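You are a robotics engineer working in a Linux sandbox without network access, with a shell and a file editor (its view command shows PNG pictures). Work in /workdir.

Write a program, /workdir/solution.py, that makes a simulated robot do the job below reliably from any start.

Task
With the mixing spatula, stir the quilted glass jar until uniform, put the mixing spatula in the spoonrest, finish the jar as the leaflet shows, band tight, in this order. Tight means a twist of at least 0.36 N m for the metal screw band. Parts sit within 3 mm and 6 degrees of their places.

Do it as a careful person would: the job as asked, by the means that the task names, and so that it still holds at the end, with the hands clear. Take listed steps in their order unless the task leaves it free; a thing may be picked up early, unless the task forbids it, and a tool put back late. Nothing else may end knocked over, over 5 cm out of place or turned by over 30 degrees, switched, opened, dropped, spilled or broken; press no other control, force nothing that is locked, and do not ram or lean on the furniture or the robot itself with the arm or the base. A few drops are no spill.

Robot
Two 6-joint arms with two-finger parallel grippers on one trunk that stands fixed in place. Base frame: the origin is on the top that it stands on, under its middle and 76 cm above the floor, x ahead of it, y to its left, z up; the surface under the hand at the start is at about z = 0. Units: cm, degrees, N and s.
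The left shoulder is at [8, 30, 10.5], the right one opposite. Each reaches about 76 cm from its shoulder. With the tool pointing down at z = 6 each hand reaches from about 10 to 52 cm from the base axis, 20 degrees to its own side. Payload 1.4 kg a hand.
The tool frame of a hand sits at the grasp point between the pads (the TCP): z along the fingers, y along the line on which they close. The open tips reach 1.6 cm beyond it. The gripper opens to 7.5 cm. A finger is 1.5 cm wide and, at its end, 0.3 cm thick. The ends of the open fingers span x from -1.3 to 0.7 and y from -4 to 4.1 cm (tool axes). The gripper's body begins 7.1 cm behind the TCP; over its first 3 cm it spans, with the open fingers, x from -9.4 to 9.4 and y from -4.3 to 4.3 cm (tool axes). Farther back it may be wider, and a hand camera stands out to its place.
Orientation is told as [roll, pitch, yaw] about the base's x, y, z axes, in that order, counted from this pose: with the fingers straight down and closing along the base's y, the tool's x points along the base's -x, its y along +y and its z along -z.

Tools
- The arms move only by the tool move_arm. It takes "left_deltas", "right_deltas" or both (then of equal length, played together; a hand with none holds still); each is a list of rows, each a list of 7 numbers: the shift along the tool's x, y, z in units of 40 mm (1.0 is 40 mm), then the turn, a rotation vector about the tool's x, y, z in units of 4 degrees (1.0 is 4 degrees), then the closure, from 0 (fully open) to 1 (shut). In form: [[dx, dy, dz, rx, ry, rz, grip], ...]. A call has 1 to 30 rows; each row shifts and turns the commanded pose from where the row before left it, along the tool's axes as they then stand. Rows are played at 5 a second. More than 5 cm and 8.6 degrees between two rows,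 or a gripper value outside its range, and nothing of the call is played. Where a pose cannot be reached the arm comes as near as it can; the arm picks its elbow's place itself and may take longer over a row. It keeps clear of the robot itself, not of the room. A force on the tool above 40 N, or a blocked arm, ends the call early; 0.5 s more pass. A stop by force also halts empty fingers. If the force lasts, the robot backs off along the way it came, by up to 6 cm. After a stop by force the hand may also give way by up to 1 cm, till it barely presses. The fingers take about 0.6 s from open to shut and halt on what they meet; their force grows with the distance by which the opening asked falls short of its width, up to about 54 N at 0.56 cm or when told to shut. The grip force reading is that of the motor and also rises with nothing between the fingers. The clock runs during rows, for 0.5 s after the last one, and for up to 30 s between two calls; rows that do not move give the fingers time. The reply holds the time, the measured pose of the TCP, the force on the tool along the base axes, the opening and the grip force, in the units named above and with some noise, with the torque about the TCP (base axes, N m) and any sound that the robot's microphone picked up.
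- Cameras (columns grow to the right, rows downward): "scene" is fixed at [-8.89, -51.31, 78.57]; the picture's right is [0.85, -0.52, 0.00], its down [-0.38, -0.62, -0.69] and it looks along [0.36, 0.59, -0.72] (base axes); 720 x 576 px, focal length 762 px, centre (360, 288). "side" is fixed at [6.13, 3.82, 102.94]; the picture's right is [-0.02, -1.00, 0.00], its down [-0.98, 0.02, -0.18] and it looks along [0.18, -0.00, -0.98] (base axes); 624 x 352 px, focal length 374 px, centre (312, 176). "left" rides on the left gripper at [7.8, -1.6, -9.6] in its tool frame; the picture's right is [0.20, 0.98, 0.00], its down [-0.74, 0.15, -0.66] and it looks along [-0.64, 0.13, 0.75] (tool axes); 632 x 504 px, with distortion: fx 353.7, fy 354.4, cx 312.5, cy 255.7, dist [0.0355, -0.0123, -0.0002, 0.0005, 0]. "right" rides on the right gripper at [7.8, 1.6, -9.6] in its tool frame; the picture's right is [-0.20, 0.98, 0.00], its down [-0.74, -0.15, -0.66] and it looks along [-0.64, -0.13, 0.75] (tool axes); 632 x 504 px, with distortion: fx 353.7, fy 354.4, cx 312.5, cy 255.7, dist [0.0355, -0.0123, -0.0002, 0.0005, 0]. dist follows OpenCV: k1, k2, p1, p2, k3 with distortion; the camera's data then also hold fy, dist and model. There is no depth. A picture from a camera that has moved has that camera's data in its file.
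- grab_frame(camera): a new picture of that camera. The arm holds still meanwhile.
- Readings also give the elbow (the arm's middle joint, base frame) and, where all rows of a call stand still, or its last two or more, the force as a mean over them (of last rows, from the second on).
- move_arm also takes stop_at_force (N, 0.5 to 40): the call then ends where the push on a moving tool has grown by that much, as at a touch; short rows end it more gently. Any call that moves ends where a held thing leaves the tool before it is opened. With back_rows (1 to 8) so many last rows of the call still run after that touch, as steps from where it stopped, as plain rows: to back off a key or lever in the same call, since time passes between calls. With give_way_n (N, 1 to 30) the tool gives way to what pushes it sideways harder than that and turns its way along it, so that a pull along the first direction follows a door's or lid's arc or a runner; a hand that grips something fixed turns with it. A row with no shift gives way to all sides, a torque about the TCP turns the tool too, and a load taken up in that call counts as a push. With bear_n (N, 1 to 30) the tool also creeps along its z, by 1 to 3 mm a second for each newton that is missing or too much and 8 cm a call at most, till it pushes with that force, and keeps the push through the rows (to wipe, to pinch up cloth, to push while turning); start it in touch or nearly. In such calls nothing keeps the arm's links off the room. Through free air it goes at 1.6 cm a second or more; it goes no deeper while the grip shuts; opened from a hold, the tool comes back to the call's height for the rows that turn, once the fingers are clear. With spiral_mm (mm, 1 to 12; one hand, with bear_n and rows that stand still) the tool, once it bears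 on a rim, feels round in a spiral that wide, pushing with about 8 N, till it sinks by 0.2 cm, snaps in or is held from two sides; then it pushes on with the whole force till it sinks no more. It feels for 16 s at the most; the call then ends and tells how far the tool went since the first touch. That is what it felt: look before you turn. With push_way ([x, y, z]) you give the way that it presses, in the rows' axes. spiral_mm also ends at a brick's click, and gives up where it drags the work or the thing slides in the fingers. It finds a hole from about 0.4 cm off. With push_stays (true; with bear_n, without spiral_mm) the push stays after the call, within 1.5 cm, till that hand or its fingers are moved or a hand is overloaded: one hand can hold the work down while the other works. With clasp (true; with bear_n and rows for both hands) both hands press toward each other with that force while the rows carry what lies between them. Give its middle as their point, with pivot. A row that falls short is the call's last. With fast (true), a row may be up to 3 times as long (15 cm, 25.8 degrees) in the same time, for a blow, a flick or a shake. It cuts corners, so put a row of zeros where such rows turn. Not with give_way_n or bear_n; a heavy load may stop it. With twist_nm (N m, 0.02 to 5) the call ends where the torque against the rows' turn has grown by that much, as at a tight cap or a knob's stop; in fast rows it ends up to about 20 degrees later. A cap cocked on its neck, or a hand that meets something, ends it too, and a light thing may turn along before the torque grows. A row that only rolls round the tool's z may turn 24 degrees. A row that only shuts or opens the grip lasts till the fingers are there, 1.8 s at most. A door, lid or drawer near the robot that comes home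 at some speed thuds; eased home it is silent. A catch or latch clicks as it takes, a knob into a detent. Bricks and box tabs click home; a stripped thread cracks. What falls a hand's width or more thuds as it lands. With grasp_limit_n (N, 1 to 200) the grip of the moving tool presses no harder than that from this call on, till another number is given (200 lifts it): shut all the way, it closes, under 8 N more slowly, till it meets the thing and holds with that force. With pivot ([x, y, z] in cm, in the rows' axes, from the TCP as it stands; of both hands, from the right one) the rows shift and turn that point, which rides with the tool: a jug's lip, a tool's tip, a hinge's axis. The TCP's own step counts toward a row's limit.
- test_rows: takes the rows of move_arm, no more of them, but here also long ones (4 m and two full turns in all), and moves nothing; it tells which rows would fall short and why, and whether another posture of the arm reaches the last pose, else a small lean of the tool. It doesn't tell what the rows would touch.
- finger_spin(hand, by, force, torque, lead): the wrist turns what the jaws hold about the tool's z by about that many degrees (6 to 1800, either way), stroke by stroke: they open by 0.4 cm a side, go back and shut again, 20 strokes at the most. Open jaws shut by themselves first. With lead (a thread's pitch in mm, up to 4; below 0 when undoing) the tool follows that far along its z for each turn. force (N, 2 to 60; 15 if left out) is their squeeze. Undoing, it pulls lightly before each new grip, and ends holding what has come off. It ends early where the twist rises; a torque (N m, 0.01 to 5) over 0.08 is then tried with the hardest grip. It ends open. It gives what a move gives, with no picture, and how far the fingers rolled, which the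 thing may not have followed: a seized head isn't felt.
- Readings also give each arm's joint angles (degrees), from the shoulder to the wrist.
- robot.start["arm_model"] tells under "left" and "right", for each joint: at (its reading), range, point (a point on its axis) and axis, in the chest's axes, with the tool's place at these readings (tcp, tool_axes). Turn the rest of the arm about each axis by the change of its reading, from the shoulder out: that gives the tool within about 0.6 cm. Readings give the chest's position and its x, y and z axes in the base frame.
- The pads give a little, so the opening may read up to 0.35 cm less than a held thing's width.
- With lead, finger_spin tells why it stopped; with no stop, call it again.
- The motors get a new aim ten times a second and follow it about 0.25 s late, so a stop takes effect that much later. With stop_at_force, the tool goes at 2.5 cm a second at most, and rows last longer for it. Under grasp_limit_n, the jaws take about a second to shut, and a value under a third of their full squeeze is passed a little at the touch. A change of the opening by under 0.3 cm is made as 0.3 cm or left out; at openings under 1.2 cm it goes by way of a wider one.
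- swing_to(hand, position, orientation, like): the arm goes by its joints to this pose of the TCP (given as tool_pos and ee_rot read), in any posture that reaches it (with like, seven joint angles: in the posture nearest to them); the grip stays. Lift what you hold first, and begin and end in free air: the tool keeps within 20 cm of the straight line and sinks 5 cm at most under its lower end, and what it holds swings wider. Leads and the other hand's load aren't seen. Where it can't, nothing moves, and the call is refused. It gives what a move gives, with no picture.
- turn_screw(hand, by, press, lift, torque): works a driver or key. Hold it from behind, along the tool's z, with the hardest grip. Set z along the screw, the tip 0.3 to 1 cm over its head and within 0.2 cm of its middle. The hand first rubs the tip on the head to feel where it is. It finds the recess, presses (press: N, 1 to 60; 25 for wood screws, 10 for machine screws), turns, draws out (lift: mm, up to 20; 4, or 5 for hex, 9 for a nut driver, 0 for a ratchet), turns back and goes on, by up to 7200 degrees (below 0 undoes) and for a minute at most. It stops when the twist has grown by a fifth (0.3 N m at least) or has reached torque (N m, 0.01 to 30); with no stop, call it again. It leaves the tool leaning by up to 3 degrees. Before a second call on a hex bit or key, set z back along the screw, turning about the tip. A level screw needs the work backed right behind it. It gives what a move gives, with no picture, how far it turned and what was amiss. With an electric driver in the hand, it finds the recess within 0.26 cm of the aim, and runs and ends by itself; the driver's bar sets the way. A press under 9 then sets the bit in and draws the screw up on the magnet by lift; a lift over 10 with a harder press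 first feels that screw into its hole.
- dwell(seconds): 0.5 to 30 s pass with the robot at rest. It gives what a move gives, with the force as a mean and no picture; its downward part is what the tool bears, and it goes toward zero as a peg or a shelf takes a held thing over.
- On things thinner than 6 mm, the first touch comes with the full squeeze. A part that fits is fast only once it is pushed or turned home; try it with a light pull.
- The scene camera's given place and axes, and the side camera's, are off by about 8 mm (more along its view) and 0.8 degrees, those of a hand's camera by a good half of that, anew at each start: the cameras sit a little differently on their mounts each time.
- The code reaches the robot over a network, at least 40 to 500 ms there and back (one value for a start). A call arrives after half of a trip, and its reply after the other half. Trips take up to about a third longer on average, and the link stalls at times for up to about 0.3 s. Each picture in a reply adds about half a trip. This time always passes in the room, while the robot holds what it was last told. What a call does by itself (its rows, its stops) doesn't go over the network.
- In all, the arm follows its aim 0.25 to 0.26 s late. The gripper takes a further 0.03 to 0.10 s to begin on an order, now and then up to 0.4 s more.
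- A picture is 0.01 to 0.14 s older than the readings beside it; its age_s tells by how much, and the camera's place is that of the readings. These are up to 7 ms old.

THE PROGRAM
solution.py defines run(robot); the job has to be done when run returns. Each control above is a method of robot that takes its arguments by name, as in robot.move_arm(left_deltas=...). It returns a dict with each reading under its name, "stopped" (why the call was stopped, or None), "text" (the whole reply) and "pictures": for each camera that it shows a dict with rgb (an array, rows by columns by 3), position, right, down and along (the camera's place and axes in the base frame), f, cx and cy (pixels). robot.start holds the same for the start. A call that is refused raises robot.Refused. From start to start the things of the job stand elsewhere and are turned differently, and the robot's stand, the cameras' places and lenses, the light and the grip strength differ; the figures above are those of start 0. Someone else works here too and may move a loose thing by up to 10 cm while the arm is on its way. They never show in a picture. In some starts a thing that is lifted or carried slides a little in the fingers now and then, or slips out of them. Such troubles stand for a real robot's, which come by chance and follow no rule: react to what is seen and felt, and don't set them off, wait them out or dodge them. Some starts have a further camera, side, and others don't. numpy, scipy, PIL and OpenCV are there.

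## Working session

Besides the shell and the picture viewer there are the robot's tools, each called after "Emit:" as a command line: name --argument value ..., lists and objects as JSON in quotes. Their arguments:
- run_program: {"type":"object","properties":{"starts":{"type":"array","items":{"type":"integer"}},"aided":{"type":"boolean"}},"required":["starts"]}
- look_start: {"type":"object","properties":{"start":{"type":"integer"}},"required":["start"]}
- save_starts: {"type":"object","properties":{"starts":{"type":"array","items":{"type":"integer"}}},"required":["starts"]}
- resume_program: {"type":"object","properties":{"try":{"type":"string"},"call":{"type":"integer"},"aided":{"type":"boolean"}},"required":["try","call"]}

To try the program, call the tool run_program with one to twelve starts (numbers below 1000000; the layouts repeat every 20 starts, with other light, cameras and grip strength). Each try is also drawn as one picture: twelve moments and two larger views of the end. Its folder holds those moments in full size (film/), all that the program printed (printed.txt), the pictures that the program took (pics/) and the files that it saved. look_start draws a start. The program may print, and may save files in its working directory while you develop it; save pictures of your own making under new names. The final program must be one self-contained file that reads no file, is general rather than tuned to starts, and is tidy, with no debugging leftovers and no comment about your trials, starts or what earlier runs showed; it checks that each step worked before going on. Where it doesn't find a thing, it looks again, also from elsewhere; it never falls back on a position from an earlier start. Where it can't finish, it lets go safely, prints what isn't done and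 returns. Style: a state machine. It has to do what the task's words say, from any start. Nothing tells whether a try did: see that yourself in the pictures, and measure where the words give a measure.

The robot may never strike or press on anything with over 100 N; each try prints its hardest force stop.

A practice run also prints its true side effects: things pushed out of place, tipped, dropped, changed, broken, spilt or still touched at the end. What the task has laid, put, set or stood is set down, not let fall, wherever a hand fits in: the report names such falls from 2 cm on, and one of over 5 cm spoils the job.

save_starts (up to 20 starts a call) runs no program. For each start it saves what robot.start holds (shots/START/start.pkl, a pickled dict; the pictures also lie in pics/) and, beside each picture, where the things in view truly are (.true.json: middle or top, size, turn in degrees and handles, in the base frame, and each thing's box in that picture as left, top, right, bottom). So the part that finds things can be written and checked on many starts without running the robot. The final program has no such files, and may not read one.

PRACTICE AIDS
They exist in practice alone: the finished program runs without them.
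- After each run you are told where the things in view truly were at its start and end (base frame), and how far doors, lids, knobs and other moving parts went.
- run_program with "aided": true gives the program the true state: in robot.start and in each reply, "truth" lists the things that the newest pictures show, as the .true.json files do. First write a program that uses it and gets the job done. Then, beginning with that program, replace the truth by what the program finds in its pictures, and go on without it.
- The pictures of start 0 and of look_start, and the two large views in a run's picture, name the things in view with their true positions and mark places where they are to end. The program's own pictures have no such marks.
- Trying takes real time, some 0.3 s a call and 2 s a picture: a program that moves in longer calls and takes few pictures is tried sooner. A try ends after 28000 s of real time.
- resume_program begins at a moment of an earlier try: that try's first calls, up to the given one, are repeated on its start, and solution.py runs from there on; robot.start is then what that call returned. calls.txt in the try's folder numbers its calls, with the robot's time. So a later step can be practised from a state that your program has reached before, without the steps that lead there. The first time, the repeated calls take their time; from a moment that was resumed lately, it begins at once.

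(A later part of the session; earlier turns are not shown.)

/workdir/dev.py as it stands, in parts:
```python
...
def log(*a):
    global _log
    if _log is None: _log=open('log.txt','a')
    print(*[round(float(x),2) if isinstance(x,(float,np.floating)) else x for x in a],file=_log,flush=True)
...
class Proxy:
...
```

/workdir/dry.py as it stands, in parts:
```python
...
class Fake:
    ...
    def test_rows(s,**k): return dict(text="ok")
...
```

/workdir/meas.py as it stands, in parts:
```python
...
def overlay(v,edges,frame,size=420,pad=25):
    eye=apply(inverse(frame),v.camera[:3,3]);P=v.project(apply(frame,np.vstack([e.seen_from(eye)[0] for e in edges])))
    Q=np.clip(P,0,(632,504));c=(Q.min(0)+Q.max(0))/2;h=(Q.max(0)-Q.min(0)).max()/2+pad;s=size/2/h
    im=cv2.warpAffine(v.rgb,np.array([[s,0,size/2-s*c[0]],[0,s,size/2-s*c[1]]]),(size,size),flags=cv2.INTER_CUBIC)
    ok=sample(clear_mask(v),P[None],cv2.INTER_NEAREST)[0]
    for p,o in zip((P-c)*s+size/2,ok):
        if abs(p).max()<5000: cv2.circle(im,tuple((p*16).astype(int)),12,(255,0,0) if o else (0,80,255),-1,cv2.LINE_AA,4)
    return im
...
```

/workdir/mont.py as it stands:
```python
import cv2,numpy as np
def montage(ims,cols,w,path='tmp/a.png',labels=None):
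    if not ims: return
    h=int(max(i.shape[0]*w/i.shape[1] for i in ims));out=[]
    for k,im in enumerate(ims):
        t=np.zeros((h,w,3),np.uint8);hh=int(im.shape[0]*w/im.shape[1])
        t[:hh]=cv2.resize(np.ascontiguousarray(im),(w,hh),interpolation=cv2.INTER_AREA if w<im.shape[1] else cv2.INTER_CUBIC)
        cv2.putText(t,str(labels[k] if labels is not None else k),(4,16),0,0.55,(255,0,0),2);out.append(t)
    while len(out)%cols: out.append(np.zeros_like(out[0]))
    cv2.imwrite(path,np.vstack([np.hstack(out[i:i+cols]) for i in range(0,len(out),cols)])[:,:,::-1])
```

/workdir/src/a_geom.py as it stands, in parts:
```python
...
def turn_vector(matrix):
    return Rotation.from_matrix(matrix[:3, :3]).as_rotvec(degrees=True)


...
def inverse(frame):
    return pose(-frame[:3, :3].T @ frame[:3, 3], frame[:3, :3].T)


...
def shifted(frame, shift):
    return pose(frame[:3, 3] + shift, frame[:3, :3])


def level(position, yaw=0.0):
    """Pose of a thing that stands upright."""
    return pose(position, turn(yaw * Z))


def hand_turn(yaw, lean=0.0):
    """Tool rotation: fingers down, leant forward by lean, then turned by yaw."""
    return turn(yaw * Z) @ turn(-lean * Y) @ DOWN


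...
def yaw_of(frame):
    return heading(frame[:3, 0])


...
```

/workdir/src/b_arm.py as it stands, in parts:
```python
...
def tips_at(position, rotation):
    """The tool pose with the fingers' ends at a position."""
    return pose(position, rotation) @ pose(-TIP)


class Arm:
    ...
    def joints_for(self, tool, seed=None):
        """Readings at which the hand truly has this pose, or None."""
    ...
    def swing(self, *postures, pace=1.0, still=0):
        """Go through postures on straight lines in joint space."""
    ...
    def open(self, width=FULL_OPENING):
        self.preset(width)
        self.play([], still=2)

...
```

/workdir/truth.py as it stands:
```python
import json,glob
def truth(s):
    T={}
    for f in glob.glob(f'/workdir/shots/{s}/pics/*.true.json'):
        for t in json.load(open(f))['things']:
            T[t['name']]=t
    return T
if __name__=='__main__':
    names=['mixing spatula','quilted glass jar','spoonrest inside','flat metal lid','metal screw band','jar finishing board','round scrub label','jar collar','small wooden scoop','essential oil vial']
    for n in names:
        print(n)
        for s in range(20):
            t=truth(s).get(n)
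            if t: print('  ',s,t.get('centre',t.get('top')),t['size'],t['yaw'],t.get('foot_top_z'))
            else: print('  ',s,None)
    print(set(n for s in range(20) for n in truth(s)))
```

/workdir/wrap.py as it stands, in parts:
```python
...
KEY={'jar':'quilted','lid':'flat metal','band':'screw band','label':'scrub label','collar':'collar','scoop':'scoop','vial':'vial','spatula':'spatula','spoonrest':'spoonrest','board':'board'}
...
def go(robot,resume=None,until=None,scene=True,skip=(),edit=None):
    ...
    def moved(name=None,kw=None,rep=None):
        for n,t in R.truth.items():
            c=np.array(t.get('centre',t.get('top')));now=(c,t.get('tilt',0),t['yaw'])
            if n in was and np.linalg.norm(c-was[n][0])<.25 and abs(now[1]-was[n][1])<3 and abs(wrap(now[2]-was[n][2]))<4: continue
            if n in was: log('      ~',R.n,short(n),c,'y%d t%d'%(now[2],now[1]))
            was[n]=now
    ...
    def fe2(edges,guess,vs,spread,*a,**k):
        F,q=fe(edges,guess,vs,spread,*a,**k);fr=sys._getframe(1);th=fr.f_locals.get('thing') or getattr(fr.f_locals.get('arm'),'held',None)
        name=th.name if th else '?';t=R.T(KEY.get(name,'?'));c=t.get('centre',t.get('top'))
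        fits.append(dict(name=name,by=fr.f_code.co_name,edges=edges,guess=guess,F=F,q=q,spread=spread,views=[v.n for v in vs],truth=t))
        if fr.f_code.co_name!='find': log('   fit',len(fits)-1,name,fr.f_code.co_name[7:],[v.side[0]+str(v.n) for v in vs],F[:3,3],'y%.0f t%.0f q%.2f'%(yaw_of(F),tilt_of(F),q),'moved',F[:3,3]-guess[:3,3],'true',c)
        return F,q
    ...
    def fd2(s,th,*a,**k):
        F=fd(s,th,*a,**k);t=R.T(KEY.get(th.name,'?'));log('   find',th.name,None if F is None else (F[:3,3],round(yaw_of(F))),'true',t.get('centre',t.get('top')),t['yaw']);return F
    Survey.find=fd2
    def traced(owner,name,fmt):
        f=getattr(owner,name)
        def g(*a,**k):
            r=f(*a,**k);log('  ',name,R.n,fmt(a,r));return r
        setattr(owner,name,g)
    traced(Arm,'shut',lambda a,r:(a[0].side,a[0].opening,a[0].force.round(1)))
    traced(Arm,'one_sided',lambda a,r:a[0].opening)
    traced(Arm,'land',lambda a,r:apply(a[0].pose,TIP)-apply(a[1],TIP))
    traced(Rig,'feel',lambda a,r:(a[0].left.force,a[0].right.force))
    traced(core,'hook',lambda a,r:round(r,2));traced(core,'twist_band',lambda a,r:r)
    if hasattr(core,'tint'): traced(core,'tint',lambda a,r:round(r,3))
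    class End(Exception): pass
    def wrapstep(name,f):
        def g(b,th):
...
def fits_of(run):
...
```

```bash
cd /workdir && sed -i "s/now=(c,t.get('tilt',0),t\['yaw'\])/now=(c,t.get('tilt',0),t.get('yaw',0))/" wrap.py; grep -v "find" runs/046_start14/log.txt | head -6 | cut -c1-330; echo; sed -n '1,/196 the right/p' runs/046_start13/log.txt | cut -c1-170
```

```text
== survey the table call 0 t 0 00:26:48
      ~ 4 lid [30.  48.5  7.5] y-105 t0
      ~ 11 lid [33.5 41.5  7.5] y-80 t0
      ~ 33 lid [30.  48.5  7.5] y-105 t0
      ~ 38 lid [33.5 41.5  7.5] y-80 t0
      ~ 40 lid [30.  48.5  7.5] y-105 t0

== survey the table call 0 t 0 00:26:48
      ~ 4 lid [30.  48.5  7.5] y-105 t0
      ~ 11 lid [33.5 41.5  7.5] y-80 t0
      ~ 33 lid [30.  48.5  7.5] y-105 t0
      ~ 38 lid [33.5 41.5  7.5] y-80 t0
      ~ 40 lid [30.  48.5  7.5] y-105 t0
   find jar (array([31.03,  4.2 , -0.35]), 0) true [31.1, 5.1, 5.1] -90.0
   find lid (array([25.87, 13.69,  2.05]), 0) true [25.6, 14.4, 2.1] -93.0
   find band (array([29.11, 24.07, -0.26]), 0) true [28.5, 24.9, 0.8] -60.0
   find label (array([44.2 , 28.95,  3.56]), 0) true [43.4, 30.4, 3.9] -90.0
   find collar (array([42.25, 10.77,  0.53]), -2) true [42.2, 12.1, 1.7] -90.0
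   find scoop (array([47.16, 22.45,  0.33]), 0) true [46.6, 24.0, 4.5] -90.0
   find vial (array([46.92, 16.95,  0.44]), 0) true [46.6, 18.5, 3.6] -90.0
   find spatula (array([ 24.67, -16.91,   0.21]), 0) true [25.8, -16.3, 0.3] 2.0
   find spoonrest (array([41.29, -8.7 , -0.5 ]), 88) true [42.0, -7.5, 0.4] -90.0
   find board (array([43.37, 18.11, -0.59]), -2) true [43.0, 19.5, 2.0] -90.0
== take the spatula call 62 t 96.4 00:29:55
      ~ 63 lid [33.5 41.5  7.5] y-80 t0
   fit 21 spatula  ['r64'] [ 25.08 -17.12  -0.06] y0 t0 q0.73 moved [ 0.41 -0.2  -0.27] true [25.8, -16.3, 0.3]
   fit 22 spatula  ['r66'] [ 25.05 -16.99  -0.06] y0 t0 q0.70 moved [-0.02  0.13  0.  ] true [25.8, -16.3, 0.3]
   fit 23 spatula  ['r64', 'r66'] [ 25.12 -17.02  -0.11] y1 t0 q0.52 moved [ 0.06 -0.03 -0.06] true [25.8, -16.3, 0.3]
   land 68 [0.16 0.24 0.61]
   shut 69 ('right', 1.24, array([-0.5, -0.2,  1.3]))
      ~ 70 spatula [ 25.7 -16.3   4.3] y2 t0
== stir call 70 t 140.4 00:30:46
      ~ 71 spatula [30.8  4.9 21.1] y37 t90
      ~ 71 lid [30.  48.5  7.5] y-105 t0
      ~ 72 lid [33.5 41.5  7.5] y-80 t0
      ~ 74 spatula [30.9  4.8 21.1] y42 t90
   fit 24 jar  ['l73', 'l75'] [31.04  4.26 -0.18] y0 t0 q0.63 moved [0.   0.06 0.18] true [31.1, 5.1, 5.1]
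   tint 75 0.27
   fit 25 spatula _held ['l73', 'l75'] [30.96  4.1  20.89] y145 t91 q0.79 moved [-0.17 -0.02  0.3 ] true [30.9, 4.8, 21.1]
      ~ 76 spatula [31.1  4.9 20.1] y-42 t89
   fit 26 jar  ['l73', 'l77'] [31.04  4.25 -0.17] y0 t0 q0.63 moved [ 0.   -0.01  0.01] true [31.1, 5.1, 5.1]
      ~ 78 spatula [31.2  5.  10. ] y-22 t89
      ~ 79 spatula [31.1  4.9  9.8] y-46 t89
      ~ 80 spatula [31.3  4.8 10.1] y-45 t89
      ~ 80 jar [31.3  4.7  5.1] y-88 t0
      ~ 81 spatula [30.9  5.  20.9] y-18 t89
      ~ 82 spatula [31.   5.1 20.9] y-37 t89
   fit 27 jar  ['l84', 'l86'] [31.22  3.89 -0.17] y0 t0 q0.62 moved [ 0.19 -0.36 -0.01] true [31.3, 4.7, 5.1]
   tint 86 0.09
   fit 28 spatula _held ['l84', 'l86'] [31.    4.33 20.62] y-56 t89 q0.77 moved [ 0.07 -0.07 -0.01] true [30.9, 5.1, 20.8]
== lay the spatula in the spoonrest call 87 t 184.7 00:34:47
      ~ 88 lid [30.  48.5  7.5] y-105 t0
      ~ 89 spatula [40.  -5.2 13.3] y71 t14
      ~ 89 lid [33.5 41.5  7.5] y-80 t0
      ~ 90 spatula [41.8 -7.7  6.6] y90 t1
   fit 29 spoonrest  ['r91'] [41.38 -8.15 -0.49] y87 t0 q0.76 moved [0.09 0.55 0.01] true [42.0, -7.5, 0.4]
   fit 30 spatula _held ['r91'] [41.32 -8.93  6.04] y88 t1 q0.78 moved [-0.04 -0.01  0.14] true [41.8, -7.7, 6.6]
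      ~ 92 spatula [42.3 -6.9  2.3] y89 t4
      ~ 94 spatula [42.  -7.   0.7] y89 t1
   land 94 [-0.03  0.01  0.2 ]
   fit 31 spatula  ['r98'] [41.1  -8.46  0.58] y87 t0 q0.74 moved [-0.28 -0.31  0.42] true [41.9, -7.0, 0.7]
== take the lid call 99 t 210.3 00:35:47
   fit 32 lid  ['l101'] [26.09 13.73  1.88] y10 t0 q0.83 moved [ 0.23  0.04 -0.17] true [25.6, 14.4, 2.1]
   fit 33 lid  ['l103'] [26.07 13.69  1.89] y10 t0 q0.86 moved [-0.02 -0.04  0.  ] true [25.6, 14.4, 2.1]
   fit 34 lid  ['l101', 'l103'] [26.09 13.7   1.87] y10 t0 q0.80 moved [ 0.02  0.02 -0.02] true [25.6, 14.4, 2.1]
   land 109 [-0.15  0.06  0.03]
   shut 110 ('left', 6.67, array([-0.1,  0.3,  0. ]))
      ~ 111 lid [25.4 14.7  6. ] y-93 t0
== lay the lid on call 111 t 229.7 00:36:30
      ~ 113 lid [25.5 11.4 12.9] y-104 t1
      ~ 115 lid [25.7 -1.8 12.9] y-104 t2
   fit 35 jar  ['l114', 'l116'] [31.36  3.64 -0.27] y0 t0 q0.47 moved [ 0.13 -0.25 -0.09] true [31.3, 4.7, 5.1]
   fit 36 lid _held ['l116'] [25.72 -2.53 12.81] y-1 t2 q0.82 moved [-0.01  0.04  0.04] true [25.7, -1.8, 12.9]
      ~ 117 lid [31.   4.6 12.7] y-104 t0
      ~ 118 lid [31.3  4.5 11.8] y-104 t1
      ~ 119 lid [31.   4.6 11.9] y-104 t1
      ~ 120 lid [31.   4.6 10.9] y-104 t1
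   land 120 [-0.09  0.09  0.13]
      ~ 122 lid [31.   4.6 10.2] y-104 t0
   fit 37 lid  ['l124'] [31.2   3.75 10.01] y-1 t0 q0.79 moved [-0.16  0.11 -0.03] true [31.0, 4.6, 10.2]
== centre the lid call 125 t 253.7 00:37:41
   fit 38 lid  ['l127'] [31.19  3.76  9.95] y0 t0 q0.77 moved [-0.17  0.12 -0.08] true [31.0, 4.6, 10.2]
   land 131 [-0.    0.01  0.08]
   shut 132 ('left', 6.67, array([ 0.2, -0.5,  1. ]))
   fit 39 lid  ['l137'] [31.2   3.74 10.21] y0 t0 q0.58 moved [ 0.01 -0.02  0.26] true [31.0, 4.7, 10.2]
   land 140 [ 0.07 -0.03  0.06]
   shut 141 ('left', 6.67, array([0.1, 0.6, 0.8]))
== take the band call 145 t 287.2 00:38:58
   fit 40 band  ['l147'] [29.29 23.93 -0.69] y-40 t0 q0.75 moved [ 0.19 -0.15 -0.44] true [28.5, 24.9, 0.8]
   fit 41 band  ['l149'] [29.33 23.85 -0.34] y-40 t0 q0.67 moved [ 0.03 -0.07  0.35] true [28.5, 24.9, 0.8]
   fit 42 band  ['l147', 'l149'] [29.23 23.95 -0.22] y-40 t0 q0.61 moved [-0.1   0.1   0.12] true [28.5, 24.9, 0.8]
      ~ 151 band [28.3 24.7  1.6] y-59 t12
   land 151 [-0.02 -0.32  0.15]
   shut 152 ('left', 7.28, array([-0.5,  0.6,  2.6]))
      ~ 153 band [28.2 24.7  5.5] y-59 t12
== start the band call 153 t 300.9 00:39:22
      ~ 154 band [23.   3.1 14.3] y19 t13
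   fit 43 lid  ['l155'] [31.32  3.74 10.15] y0 t0 q0.64 moved [ 0.13 -0.   -0.06] true [31.2, 4.7, 10.2]
   fit 44 band _held ['l155'] [23.26  2.87 12.56] y38 t3 q0.58 moved [ 0.14  0.33 -0.09] true [23.0, 3.1, 14.3]
      ~ 156 band [30.3  3.8 14.2] y20 t17
      ~ 157 band [30.5  3.7 12.3] y20 t16
      ~ 158 band [31.2  4.1 11.7] y20 t11
      ~ 159 band [31.3  4.  11.4] y20 t11
   hook 159 0.64
      ~ 160 lid [30.9  4.8 10.4] y-105 t4
      ~ 161 jar [30.6  7.5  5.5] y126 t14
      ~ 161 lid [31.4  6.3 10.5] y107 t14
      ~ 161 band [31.   6.6 11. ] y-129 t12
      ~ 163 jar [30.3  8.9  5.3] y125 t7
      ~ 163 lid [31.   9.4 10.4] y162 t7
      ~ 163 band [30.5  9.2 10.9] y-74 t15
      ~ 164 jar [29.7  8.5  5.1] y125 t0
      ~ 164 lid [31.7  9.3 10.2] y165 t0
      ~ 164 band [31.1  9.  11.1] y-70 t4
== tighten the band call 165 t 329.5 00:41:18
   fit 45 band  ['r168'] [30.18  3.91  8.82] y0 t0 q0.27 moved [-1.15  0.17  0.07] true [31.1, 9.0, 11.1]
!! tighten the band 168 the band is no longer where it was
== tighten the band call 173 t 346.3 00:41:47
      ~ 174 lid [30.  48.5  7.5] y-105 t0
      ~ 182 lid [33.5 41.5  7.5] y-80 t0
      ~ 190 lid [30.  48.5  7.5] y-105 t0
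   find jar (array([31.46,  7.96,  0.34]), 0) true [29.7, 8.5, 5.1] 125.0
   fit 47 band  ['r193'] [31.08  8.31  9.28] y0 t0 q0.67 moved [-0.38  0.35  0.04] true [31.1, 9.0, 11.1]
      ~ 195 jar [29.5  9.5  5.1] y111 t0
      ~ 195 lid [31.5  9.7 10.2] y151 t0
      ~ 195 band [30.9  9.6 11.1] y-84 t4
      ~ 196 jar [30.1 10.   5.1] y114 t0
      ~ 196 lid [32.1 10.3 10.2] y152 t0
      ~ 196 band [31.5 10.2 11.1] y-82 t4
   shut 196 ('right', 5.74, array([1.2, 0.2, 0.1]))
!! tighten the band 196 the right hand missed the jar
```

```bash
cd /workdir && python3 - <<'EOF'
p='wrap.py';s=open(p).read()
s=s.replace("        for n,t in R.truth.items():\n","        for n,t in R.truth.items():\n            if n=='lid' or any(a.held and KEY[a.held.name] in n for a in bench.arms): continue\n")
s=s.replace("'moved',F[:3,3]-guess[:3,3],'true',c)","'d%.2f'%gap(F,guess)[0],'T',c,t.get('tilt') or '')")
s=s.replace("None if F is None else (F[:3,3],round(yaw_of(F))),'true',t.get('centre',t.get('top')),t['yaw'])","None if F is None else '%s %d'%(F[:3,3],yaw_of(F)),'T',t.get('centre',t.get('top')),t['yaw'])")
s=s.replace("(a[0].side,a[0].opening,a[0].force.round(1))","'%s %s'%(a[0].opening,a[0].force.round(1))")
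s+='''
def show(run,ks,size=330,cols=4):
    fits,V=fits_of(run);ims=[]
    for k in ks:
        f=fits[k];ims+=[overlay(V[n],f['edges'],f['F'],size) for n in f['views'][:2]]
    montage(ims,cols,size)
'''
open(p,'w').write(s)
EOF
grep -v "find\|~" runs/046_start14/log.txt | head -6 | cut -c1-400; python3 -c "
from wrap import *
show('046_start13',[23,35,39,42,44,43,25,29],300,4)"
```

```text
== survey the table call 0 t 0 00:26:48
== take the spatula call 62 t 95.4 00:29:55
   fit 21 spatula  ['r64'] [ 14.12 -15.14   0.39] y23 t0 q0.72 moved [ 0.23 -0.01 -0.13] true [14.2, -15.1, 0.3]
# 65 move_arm  {'right hand out of reach, approached as far as the arm can': "row 2 (row 2: the arm would meet the robot's body; short by 0.8 cm and 0.0 degrees)"}
!! take the spatula 66 the right arm stopped: out of reach
== take the spatula call 70 t 138.2 00:30:39
```

View /workdir/tmp/a.png

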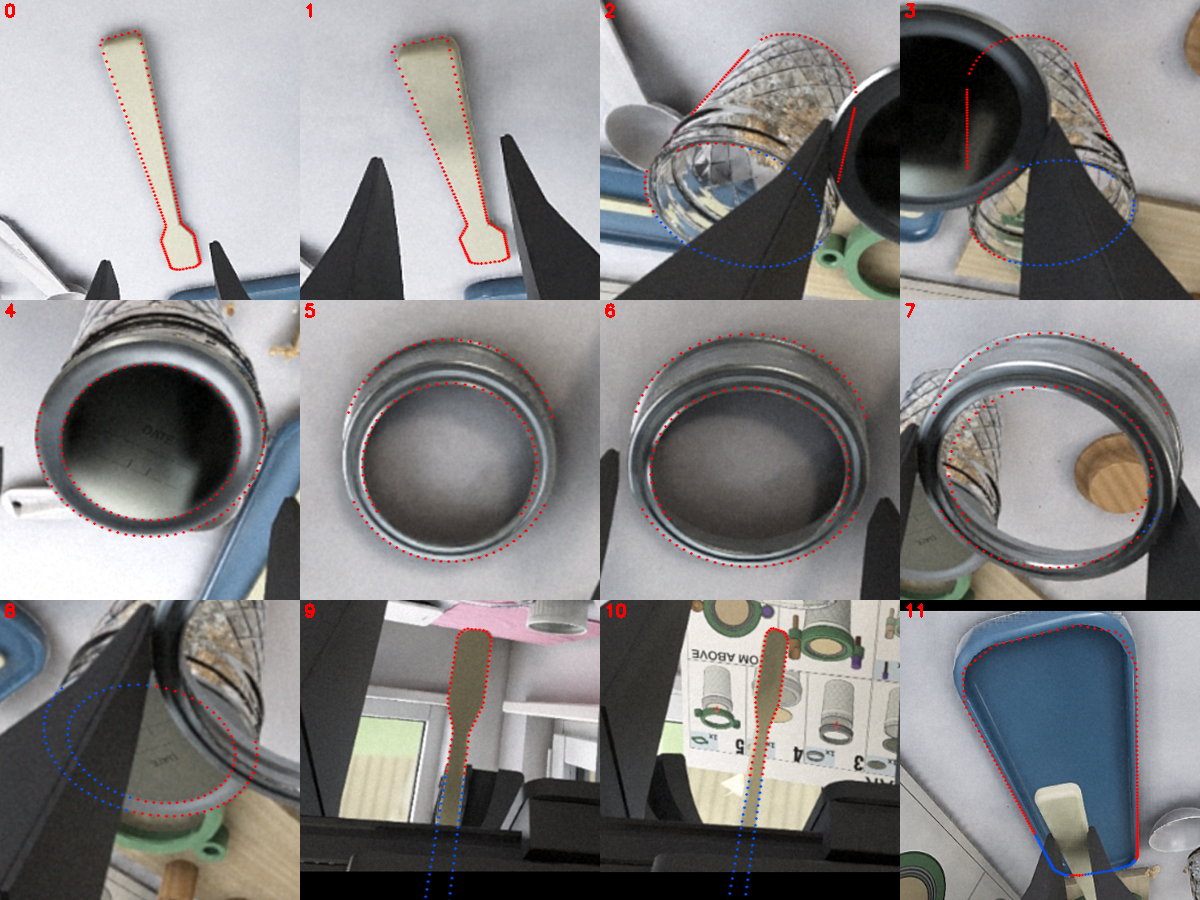

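```bash
cd /workdir && cp solution.py tmp/full.py
cat > solution.py <<'EOF'
import sys; sys.path.insert(0,'/workdir')
from dev import *
from truth import truth
def run(robot):
    R=Proxy(robot);rig=Rig(R);arm=rig.right;arm.swing(PARKED);first=True
    def rows(*tools):
        out=[];last=arm.aim
        for t in tools:
            s=inverse(last)@t;out.append([*(s[:3,3]/4),*(turn_vector(s)/4),.57]);last=t
        return [[float(x) for x in r] for r in out]
    cases=[(s,truth(s)['mixing spatula']['centre'],truth(s)['mixing spatula']['yaw']) for s in range(20)]
    cases=[c for c in cases if c[1][0]<21]+[('a',[18,-8,.3],0),('b',[18,-22,.3],0),('c',[22,-3,.3],-20)]
    for s,c,y in cases:
        o=[]
        for lean in(25,20,15,10,0):
            T=level(c,y)@tips_at((-5.9,0,0),hand_turn(0,lean))
            r=robot.test_rows(right_deltas=rows(shifted(T,10*Z),shifted(T,4*Z),T))
            if s in(14,) and lean in(25,0): log({k:v for k,v in r.items() if k!='pictures'})
            o.append('%d:%s'%(lean,'BODY' if 'meet' in r['text'] else 'short' if 'short by' in r['text'] else 'ok'))
        log(s,c,y,*o,arm.joints_for(T).round())
EOF
```

```text
(no output)
```

Emit:
resume_program --try "046_start14" --call 0

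```text
refused: call: 1 to 96 in that try
```

```bash
cd /workdir && cat $(ls -d runs/* | tail -1)/log.txt | cut -c1-1200
```

```text
== survey the table call 0 t 0 00:26:48
      ~ 4 lid [30.  48.5  7.5] y-105 t0
      ~ 11 lid [33.5 41.5  7.5] y-80 t0
      ~ 33 lid [30.  48.5  7.5] y-105 t0
      ~ 38 lid [33.5 41.5  7.5] y-80 t0
      ~ 40 lid [30.  48.5  7.5] y-105 t0
   find jar (array([30.62,  5.45, -0.28]), 0) true [31.1, 5.1, 5.1] -90.0
   find lid (array([19.33, 19.56,  2.2 ]), 0) true [20.1, 19.4, 2.1] -91.0
   find band (array([27.67, 25.18, -0.18]), 0) true [28.5, 24.9, 0.8] -60.0
   find label (array([42.52, 30.93,  3.62]), 0) true [43.4, 30.4, 3.9] -90.0
   find collar (array([41.54, 12.6 ,  0.62]), 1) true [42.2, 12.1, 1.7] -90.0
   find scoop (array([45.88, 24.57,  0.47]), 0) true [46.6, 24.0, 4.5] -90.0
   find vial (array([45.92, 19.06,  0.5 ]), 0) true [46.6, 18.5, 3.6] -90.0
   find spatula (array([ 13.89, -15.13,   0.51]), 22) true [14.2, -15.1, 0.3] 22.0
   find spoonrest (array([41.6 , -6.99, -0.23]), 91) true [42.0, -7.5, 0.4] -90.0
   find board (array([42.23, 19.99, -0.39]), 1) true [43.0, 19.5, 2.0] -90.0
== take the spatula call 62 t 95.4 00:29:55
   fit 21 spatula  ['r64'] [ 14.12 -15.14   0.39] y23 t0 q0.72 moved [ 0.23 -0.01 -0.13] true [14.2, -15.1, 0.3]
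# 65 move_arm  {'right hand out of reach, approached as far as the arm can': "row 2 (row 2: the arm would meet the robot's body; short by 0.8 cm and 0.0 degrees)"}
!! take the spatula 66 the right arm stopped: out of reach
== take the spatula call 70 t 138.2 00:30:39
   fit 22 spatula  ['r72'] [ 14.41 -15.09   0.21] y22 t0 q0.76 moved [ 0.29  0.05 -0.17] true [14.2, -15.1, 0.3]
# 73 move_arm  {'right hand out of reach, approached as far as the arm can': "row 2 (row 2: the arm would meet the robot's body; short by 1.1 cm and 0.0 degrees)"}
!! take the spatula 74 the right arm stopped: out of reach
== take the spatula call 78 t 149.3 00:30:53
   fit 23 spatula  ['r80'] [ 14.42 -15.08   0.2 ] y22 t0 q0.76 moved [ 0.01  0.01 -0.01] true [14.2, -15.1, 0.3]
# 81 move_arm  {'right hand out of reach, approached as far as the arm can': "row 2 (row 2: the arm would meet the robot's body; short by 0.9 cm and 0.0 degrees)"}
!! take the spatula 82 the right arm stopped: out of reach
== take the spatula call 86 t 159.4 00:31:05
   fit 24 spatula  ['r88'] [ 14.18 -15.16   0.32] y23 t0 q0.74 moved [-0.24 -0.08  0.12] true [14.2, -15.1, 0.3]
# 89 move_arm  {'right hand out of reach, approached as far as the arm can': "row 2 (row 2: the arm would meet the robot's body; short by 0.8 cm and 0.0 degrees)"}
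!! take the spatula 90 the right arm stopped: out of reach
end call 96 t 177.2 00:31:25 support [np.int64(2684), np.int64(1847)]
```

Emit:
resume_program --try "046_start14" --call 1

```text
start 14: the program crashed; ended at 1 s after 0 calls; force stops 0; side effects: none; picture: runs/047_start14/film.png
truly, at the start (base frame, cm): mixing spatula middle [14.2, -15.1, 0.3], turned 22.0 degrees; quilted glass jar middle [31.1, 5.1, 5.1], turned -90.0 degrees; spoonrest inside top [42.0, -7.5, 0.4], turned -90.0 degrees; flat metal lid middle [20.1, 19.4, 2.1], turned -91.0 degrees; round scrub label middle [43.4, 30.4, 3.9], turned -90.0 degrees; jar collar middle [42.2, 12.1, 1.7], turned -90.0 degrees; small wooden scoop middle [46.6, 24.0, 4.5], turned -90.0 degrees; essential oil vial middle [46.6, 18.5, 3.6], turned -90.0 degrees; metal screw band middle [28.5, 24.9, 0.8], turned -60.0 degrees; jar finishing board middle [43.0, 19.5, 2.0], turned -90.0 degrees; lid middle [33.5, 41.5, 7.5], turned -80.0 degrees; vanilla cap middle [26.0, 34.5, 9.8], turned -78.0 degrees; medium measuring spoon middle [30.9, -25.0, 0.6], turned 7.0 degrees; small measuring spoon middle [29.1, -29.9, 0.5], turned -2.0 degrees; lavender oil bottle middle [33.5, 41.5, 4.0], turned -80.0 degrees; vanilla extract bottle middle [26.0, 34.5, 5.1], turned -78.0 degrees
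truly, at the end (base frame, cm): mixing spatula middle [14.2, -15.1, 0.3], turned 22.0 degrees; quilted glass jar middle [31.1, 5.1, 5.1], turned -90.0 degrees; spoonrest inside top [42.0, -7.5, 0.4], turned -90.0 degrees; flat metal lid middle [20.1, 19.4, 2.1], turned -91.0 degrees; round scrub label middle [43.4, 30.4, 3.9], turned -90.0 degrees; jar collar middle [42.2, 12.1, 1.7], turned -90.0 degrees; small wooden scoop middle [46.6, 24.0, 4.5], turned -90.0 degrees; essential oil vial middle [46.6, 18.5, 3.6], turned -90.0 degrees; metal screw band middle [28.5, 24.9, 0.8], turned -60.0 degrees; jar finishing board middle [43.0, 19.5, 2.0], turned -90.0 degrees; lid middle [33.5, 41.5, 7.5], turned -80.0 degrees; vanilla cap middle [26.0, 34.5, 9.8], turned -78.0 degrees; medium measuring spoon middle [30.9, -25.0, 0.6], turned 7.0 degrees; small measuring spoon middle [29.1, -29.9, 0.5], turned -2.0 degrees; lavender oil bottle middle [33.5, 41.5, 4.0], turned -80.0 degrees; vanilla extract bottle middle [26.0, 34.5, 5.1], turned -78.0 degrees
Traceback (most recent call last):
  File "solution.py", line 5, in run
    R=Proxy(robot);rig=Rig(R);arm=rig.right;arm.swing(PARKED);first=True
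                       ~~~^^^
  File "/workdir/src/b_arm.py", line 390, in __init__
    self.left, self.right = Arm(self, "left"), Arm(self, "right")
                            ~~~^^^^^^^^^^^^^^
  File "/workdir/src/b_arm.py", line 125, in __init__
    self.stated_mount = inverse(self.chain.tool) @ stated_camera(start["pictures"][side])
                                                                 ~~~~~~~~~~~~~~~~~^^^^^^
KeyError: 'left'
```

```bash
cd /workdir && cat $(ls -d runs/* | tail -1)/log.txt | grep -v "find\|fit\|~" | cut -c1-900 | head -14
```

```text
cat: runs/047_start14/log.txt: No such file or directory
```

```bash
cd /workdir && sed -i "s/R=Proxy(robot);rig=Rig(R);arm=rig.right;arm.swing(PARKED);first=True/arm=load('046_start14\/c62',robot)['rig'].right/" solution.py
```

```text
(no output)
```

Emit:
resume_program --try "046_start14" --call 62

```text
start 14: the program ran to its end; ended at 103 s after 55 calls; force stops 0; side effects: none; picture: runs/048_start14/film.png
truly, at the start (base frame, cm): mixing spatula middle [14.2, -15.1, 0.3], turned 22.0 degrees; quilted glass jar middle [31.1, 5.1, 5.1], turned -90.0 degrees; spoonrest inside top [42.0, -7.5, 0.4], turned -90.0 degrees; flat metal lid middle [20.1, 19.4, 2.1], turned -91.0 degrees; round scrub label middle [43.4, 30.4, 3.9], turned -90.0 degrees; jar collar middle [42.2, 12.1, 1.7], turned -90.0 degrees; small wooden scoop middle [46.6, 24.0, 4.5], turned -90.0 degrees; essential oil vial middle [46.6, 18.5, 3.6], turned -90.0 degrees; metal screw band middle [28.5, 24.9, 0.8], turned -60.0 degrees; jar finishing board middle [43.0, 19.5, 2.0], turned -90.0 degrees; lid middle [33.5, 41.5, 7.5], turned -80.0 degrees; vanilla cap middle [26.0, 34.5, 9.8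], turned -78.0 degrees; medium measuring spoon middle [30.9, -25.0, 0.6], turned 7.0 degrees; small measuring spoon middle [29.1, -29.9, 0.5], turned -2.0 degrees; lavender oil bottle middle [33.5, 41.5, 4.0], turned -80.0 degrees; vanilla extract bottle middle [26.0, 34.5, 5.1], turned -78.0 degrees
truly, at the end (base frame, cm): mixing spatula middle [14.2, -15.1, 0.3], turned 22.0 degrees; quilted glass jar middle [31.1, 5.1, 5.1], turned -90.0 degrees; spoonrest inside top [42.0, -7.5, 0.4], turned -90.0 degrees; flat metal lid middle [20.1, 19.4, 2.1], turned -91.0 degrees; round scrub label middle [43.4, 30.4, 3.9], turned -90.0 degrees; jar collar middle [42.2, 12.1, 1.7], turned -90.0 degrees; small wooden scoop middle [46.6, 24.0, 4.5], turned -90.0 degrees; essential oil vial middle [46.6, 18.5, 3.6], turned -90.0 degrees; metal screw band middle [28.5, 24.9, 0.8], turned -60.0 degrees; vanilla cap middle [26.0, 34.5, 9.8], turned -78.0 degrees; vanilla extract bottle middle [26.0, 34.5, 5.1], turned -78.0 degrees; lid middle [33.5, 41.5, 7.5], turned -80.0 degrees; small measuring spoon middle [29.1, -29.9, 0.5], turned -2.0 degrees; medium measuring spoon middle [30.9, -25.0, 0.6], turned 7.0 degrees; lavender oil bottle middle [33.5, 41.5, 4.0], turned -80.0 degrees; lid middle [30.0, 48.5, 7.5], turned -105.0 degrees
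```

```bash
cd /workdir && cat $(ls -d runs/* | tail -1)/log.txt | cut -c1-900 | head -14
```

```text
0 [16.3, -14.1, 0.3] -16.0 25:ok 20:ok 15:ok 10:ok 0:ok [ 60. -15. 142.  52.  89.  76.]
2 [17.6, -14.3, 0.3] -10.0 25:ok 20:ok 15:ok 10:ok 0:ok [ 56. -14. 142.  52.  89.  66.]
5 [17.8, -17.6, 0.3] -2.0 25:BODY 20:BODY 15:BODY 10:BODY 0:ok [ 49. -21. 146.  55.  89.  51.]
7 [19.8, -16.6, 0.3] -2.0 25:ok 20:ok 15:ok 10:ok 0:ok [ 46. -15. 143.  53.  89.  48.]
10 [16.6, -14.0, 0.3] 7.0 25:BODY 20:BODY 15:BODY 10:ok 0:ok [ 59. -15. 143.  53.  89.  52.]
12 [15.8, -14.9, 0.3] 12.0 25:BODY 20:BODY 15:BODY 10:BODY 0:ok [ 59. -19. 145.  54.  89.  47.]
{'stopped': None, 'text': "right hand would fall short: row 2, 3 (row 2: the arm would meet the robot's body; short by 2.1 cm and 0.0 degrees; no clear posture reaches the last pose from here)", 'right hand would fall short': "row 2, 3 (row 2: the arm would meet the robot's body; short by 2.1 cm and 0.0 degrees; no clear posture reaches the last pose from here)"}
{'stopped': None, 'text': "right hand would fall short: row 2, 3 (row 2: the arm would meet the robot's body; short by 1.7 cm and 0.0 degrees; no clear posture reaches the last pose from here; it does with the tool turned by [-11.0, 28.0, 0.0] degrees about the base axes)", 'right hand would fall short': "row 2, 3 (row 2: the arm would meet the robot's body; short by 1.7 cm and 0.0 degrees; no clear posture reaches the last pose from here; it does with the tool turned by [-11.0, 28.0, 0.0] degrees about the base axes)"}
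14 [14.2, -15.1, 0.3] 22.0 25:BODY 20:BODY 15:BODY 10:BODY 0:BODY [ 63. -22. 147.  55.  89.  41.]
17 [18.4, -19.3, 0.3] 0.0 25:BODY 20:BODY 15:BODY 10:BODY 0:ok [ 43. -23. 148.  56.  89.  43.]
a [18, -8, 0.3] 0 25:ok 20:ok 15:ok 10:ok 0:ok [ 63.  -1. 131.  50.  89.  63.]
b [18, -22, 0.3] 0 25:BODY 20:BODY 15:BODY 10:BODY 0:BODY [ 36. -29. 151.  59.  89.  36.]
c [22, -3, 0.3] -20 25:ok 20:ok 15:ok 10:ok 0:ok [ 61.  13. 115.  52.  89.  81.]
```

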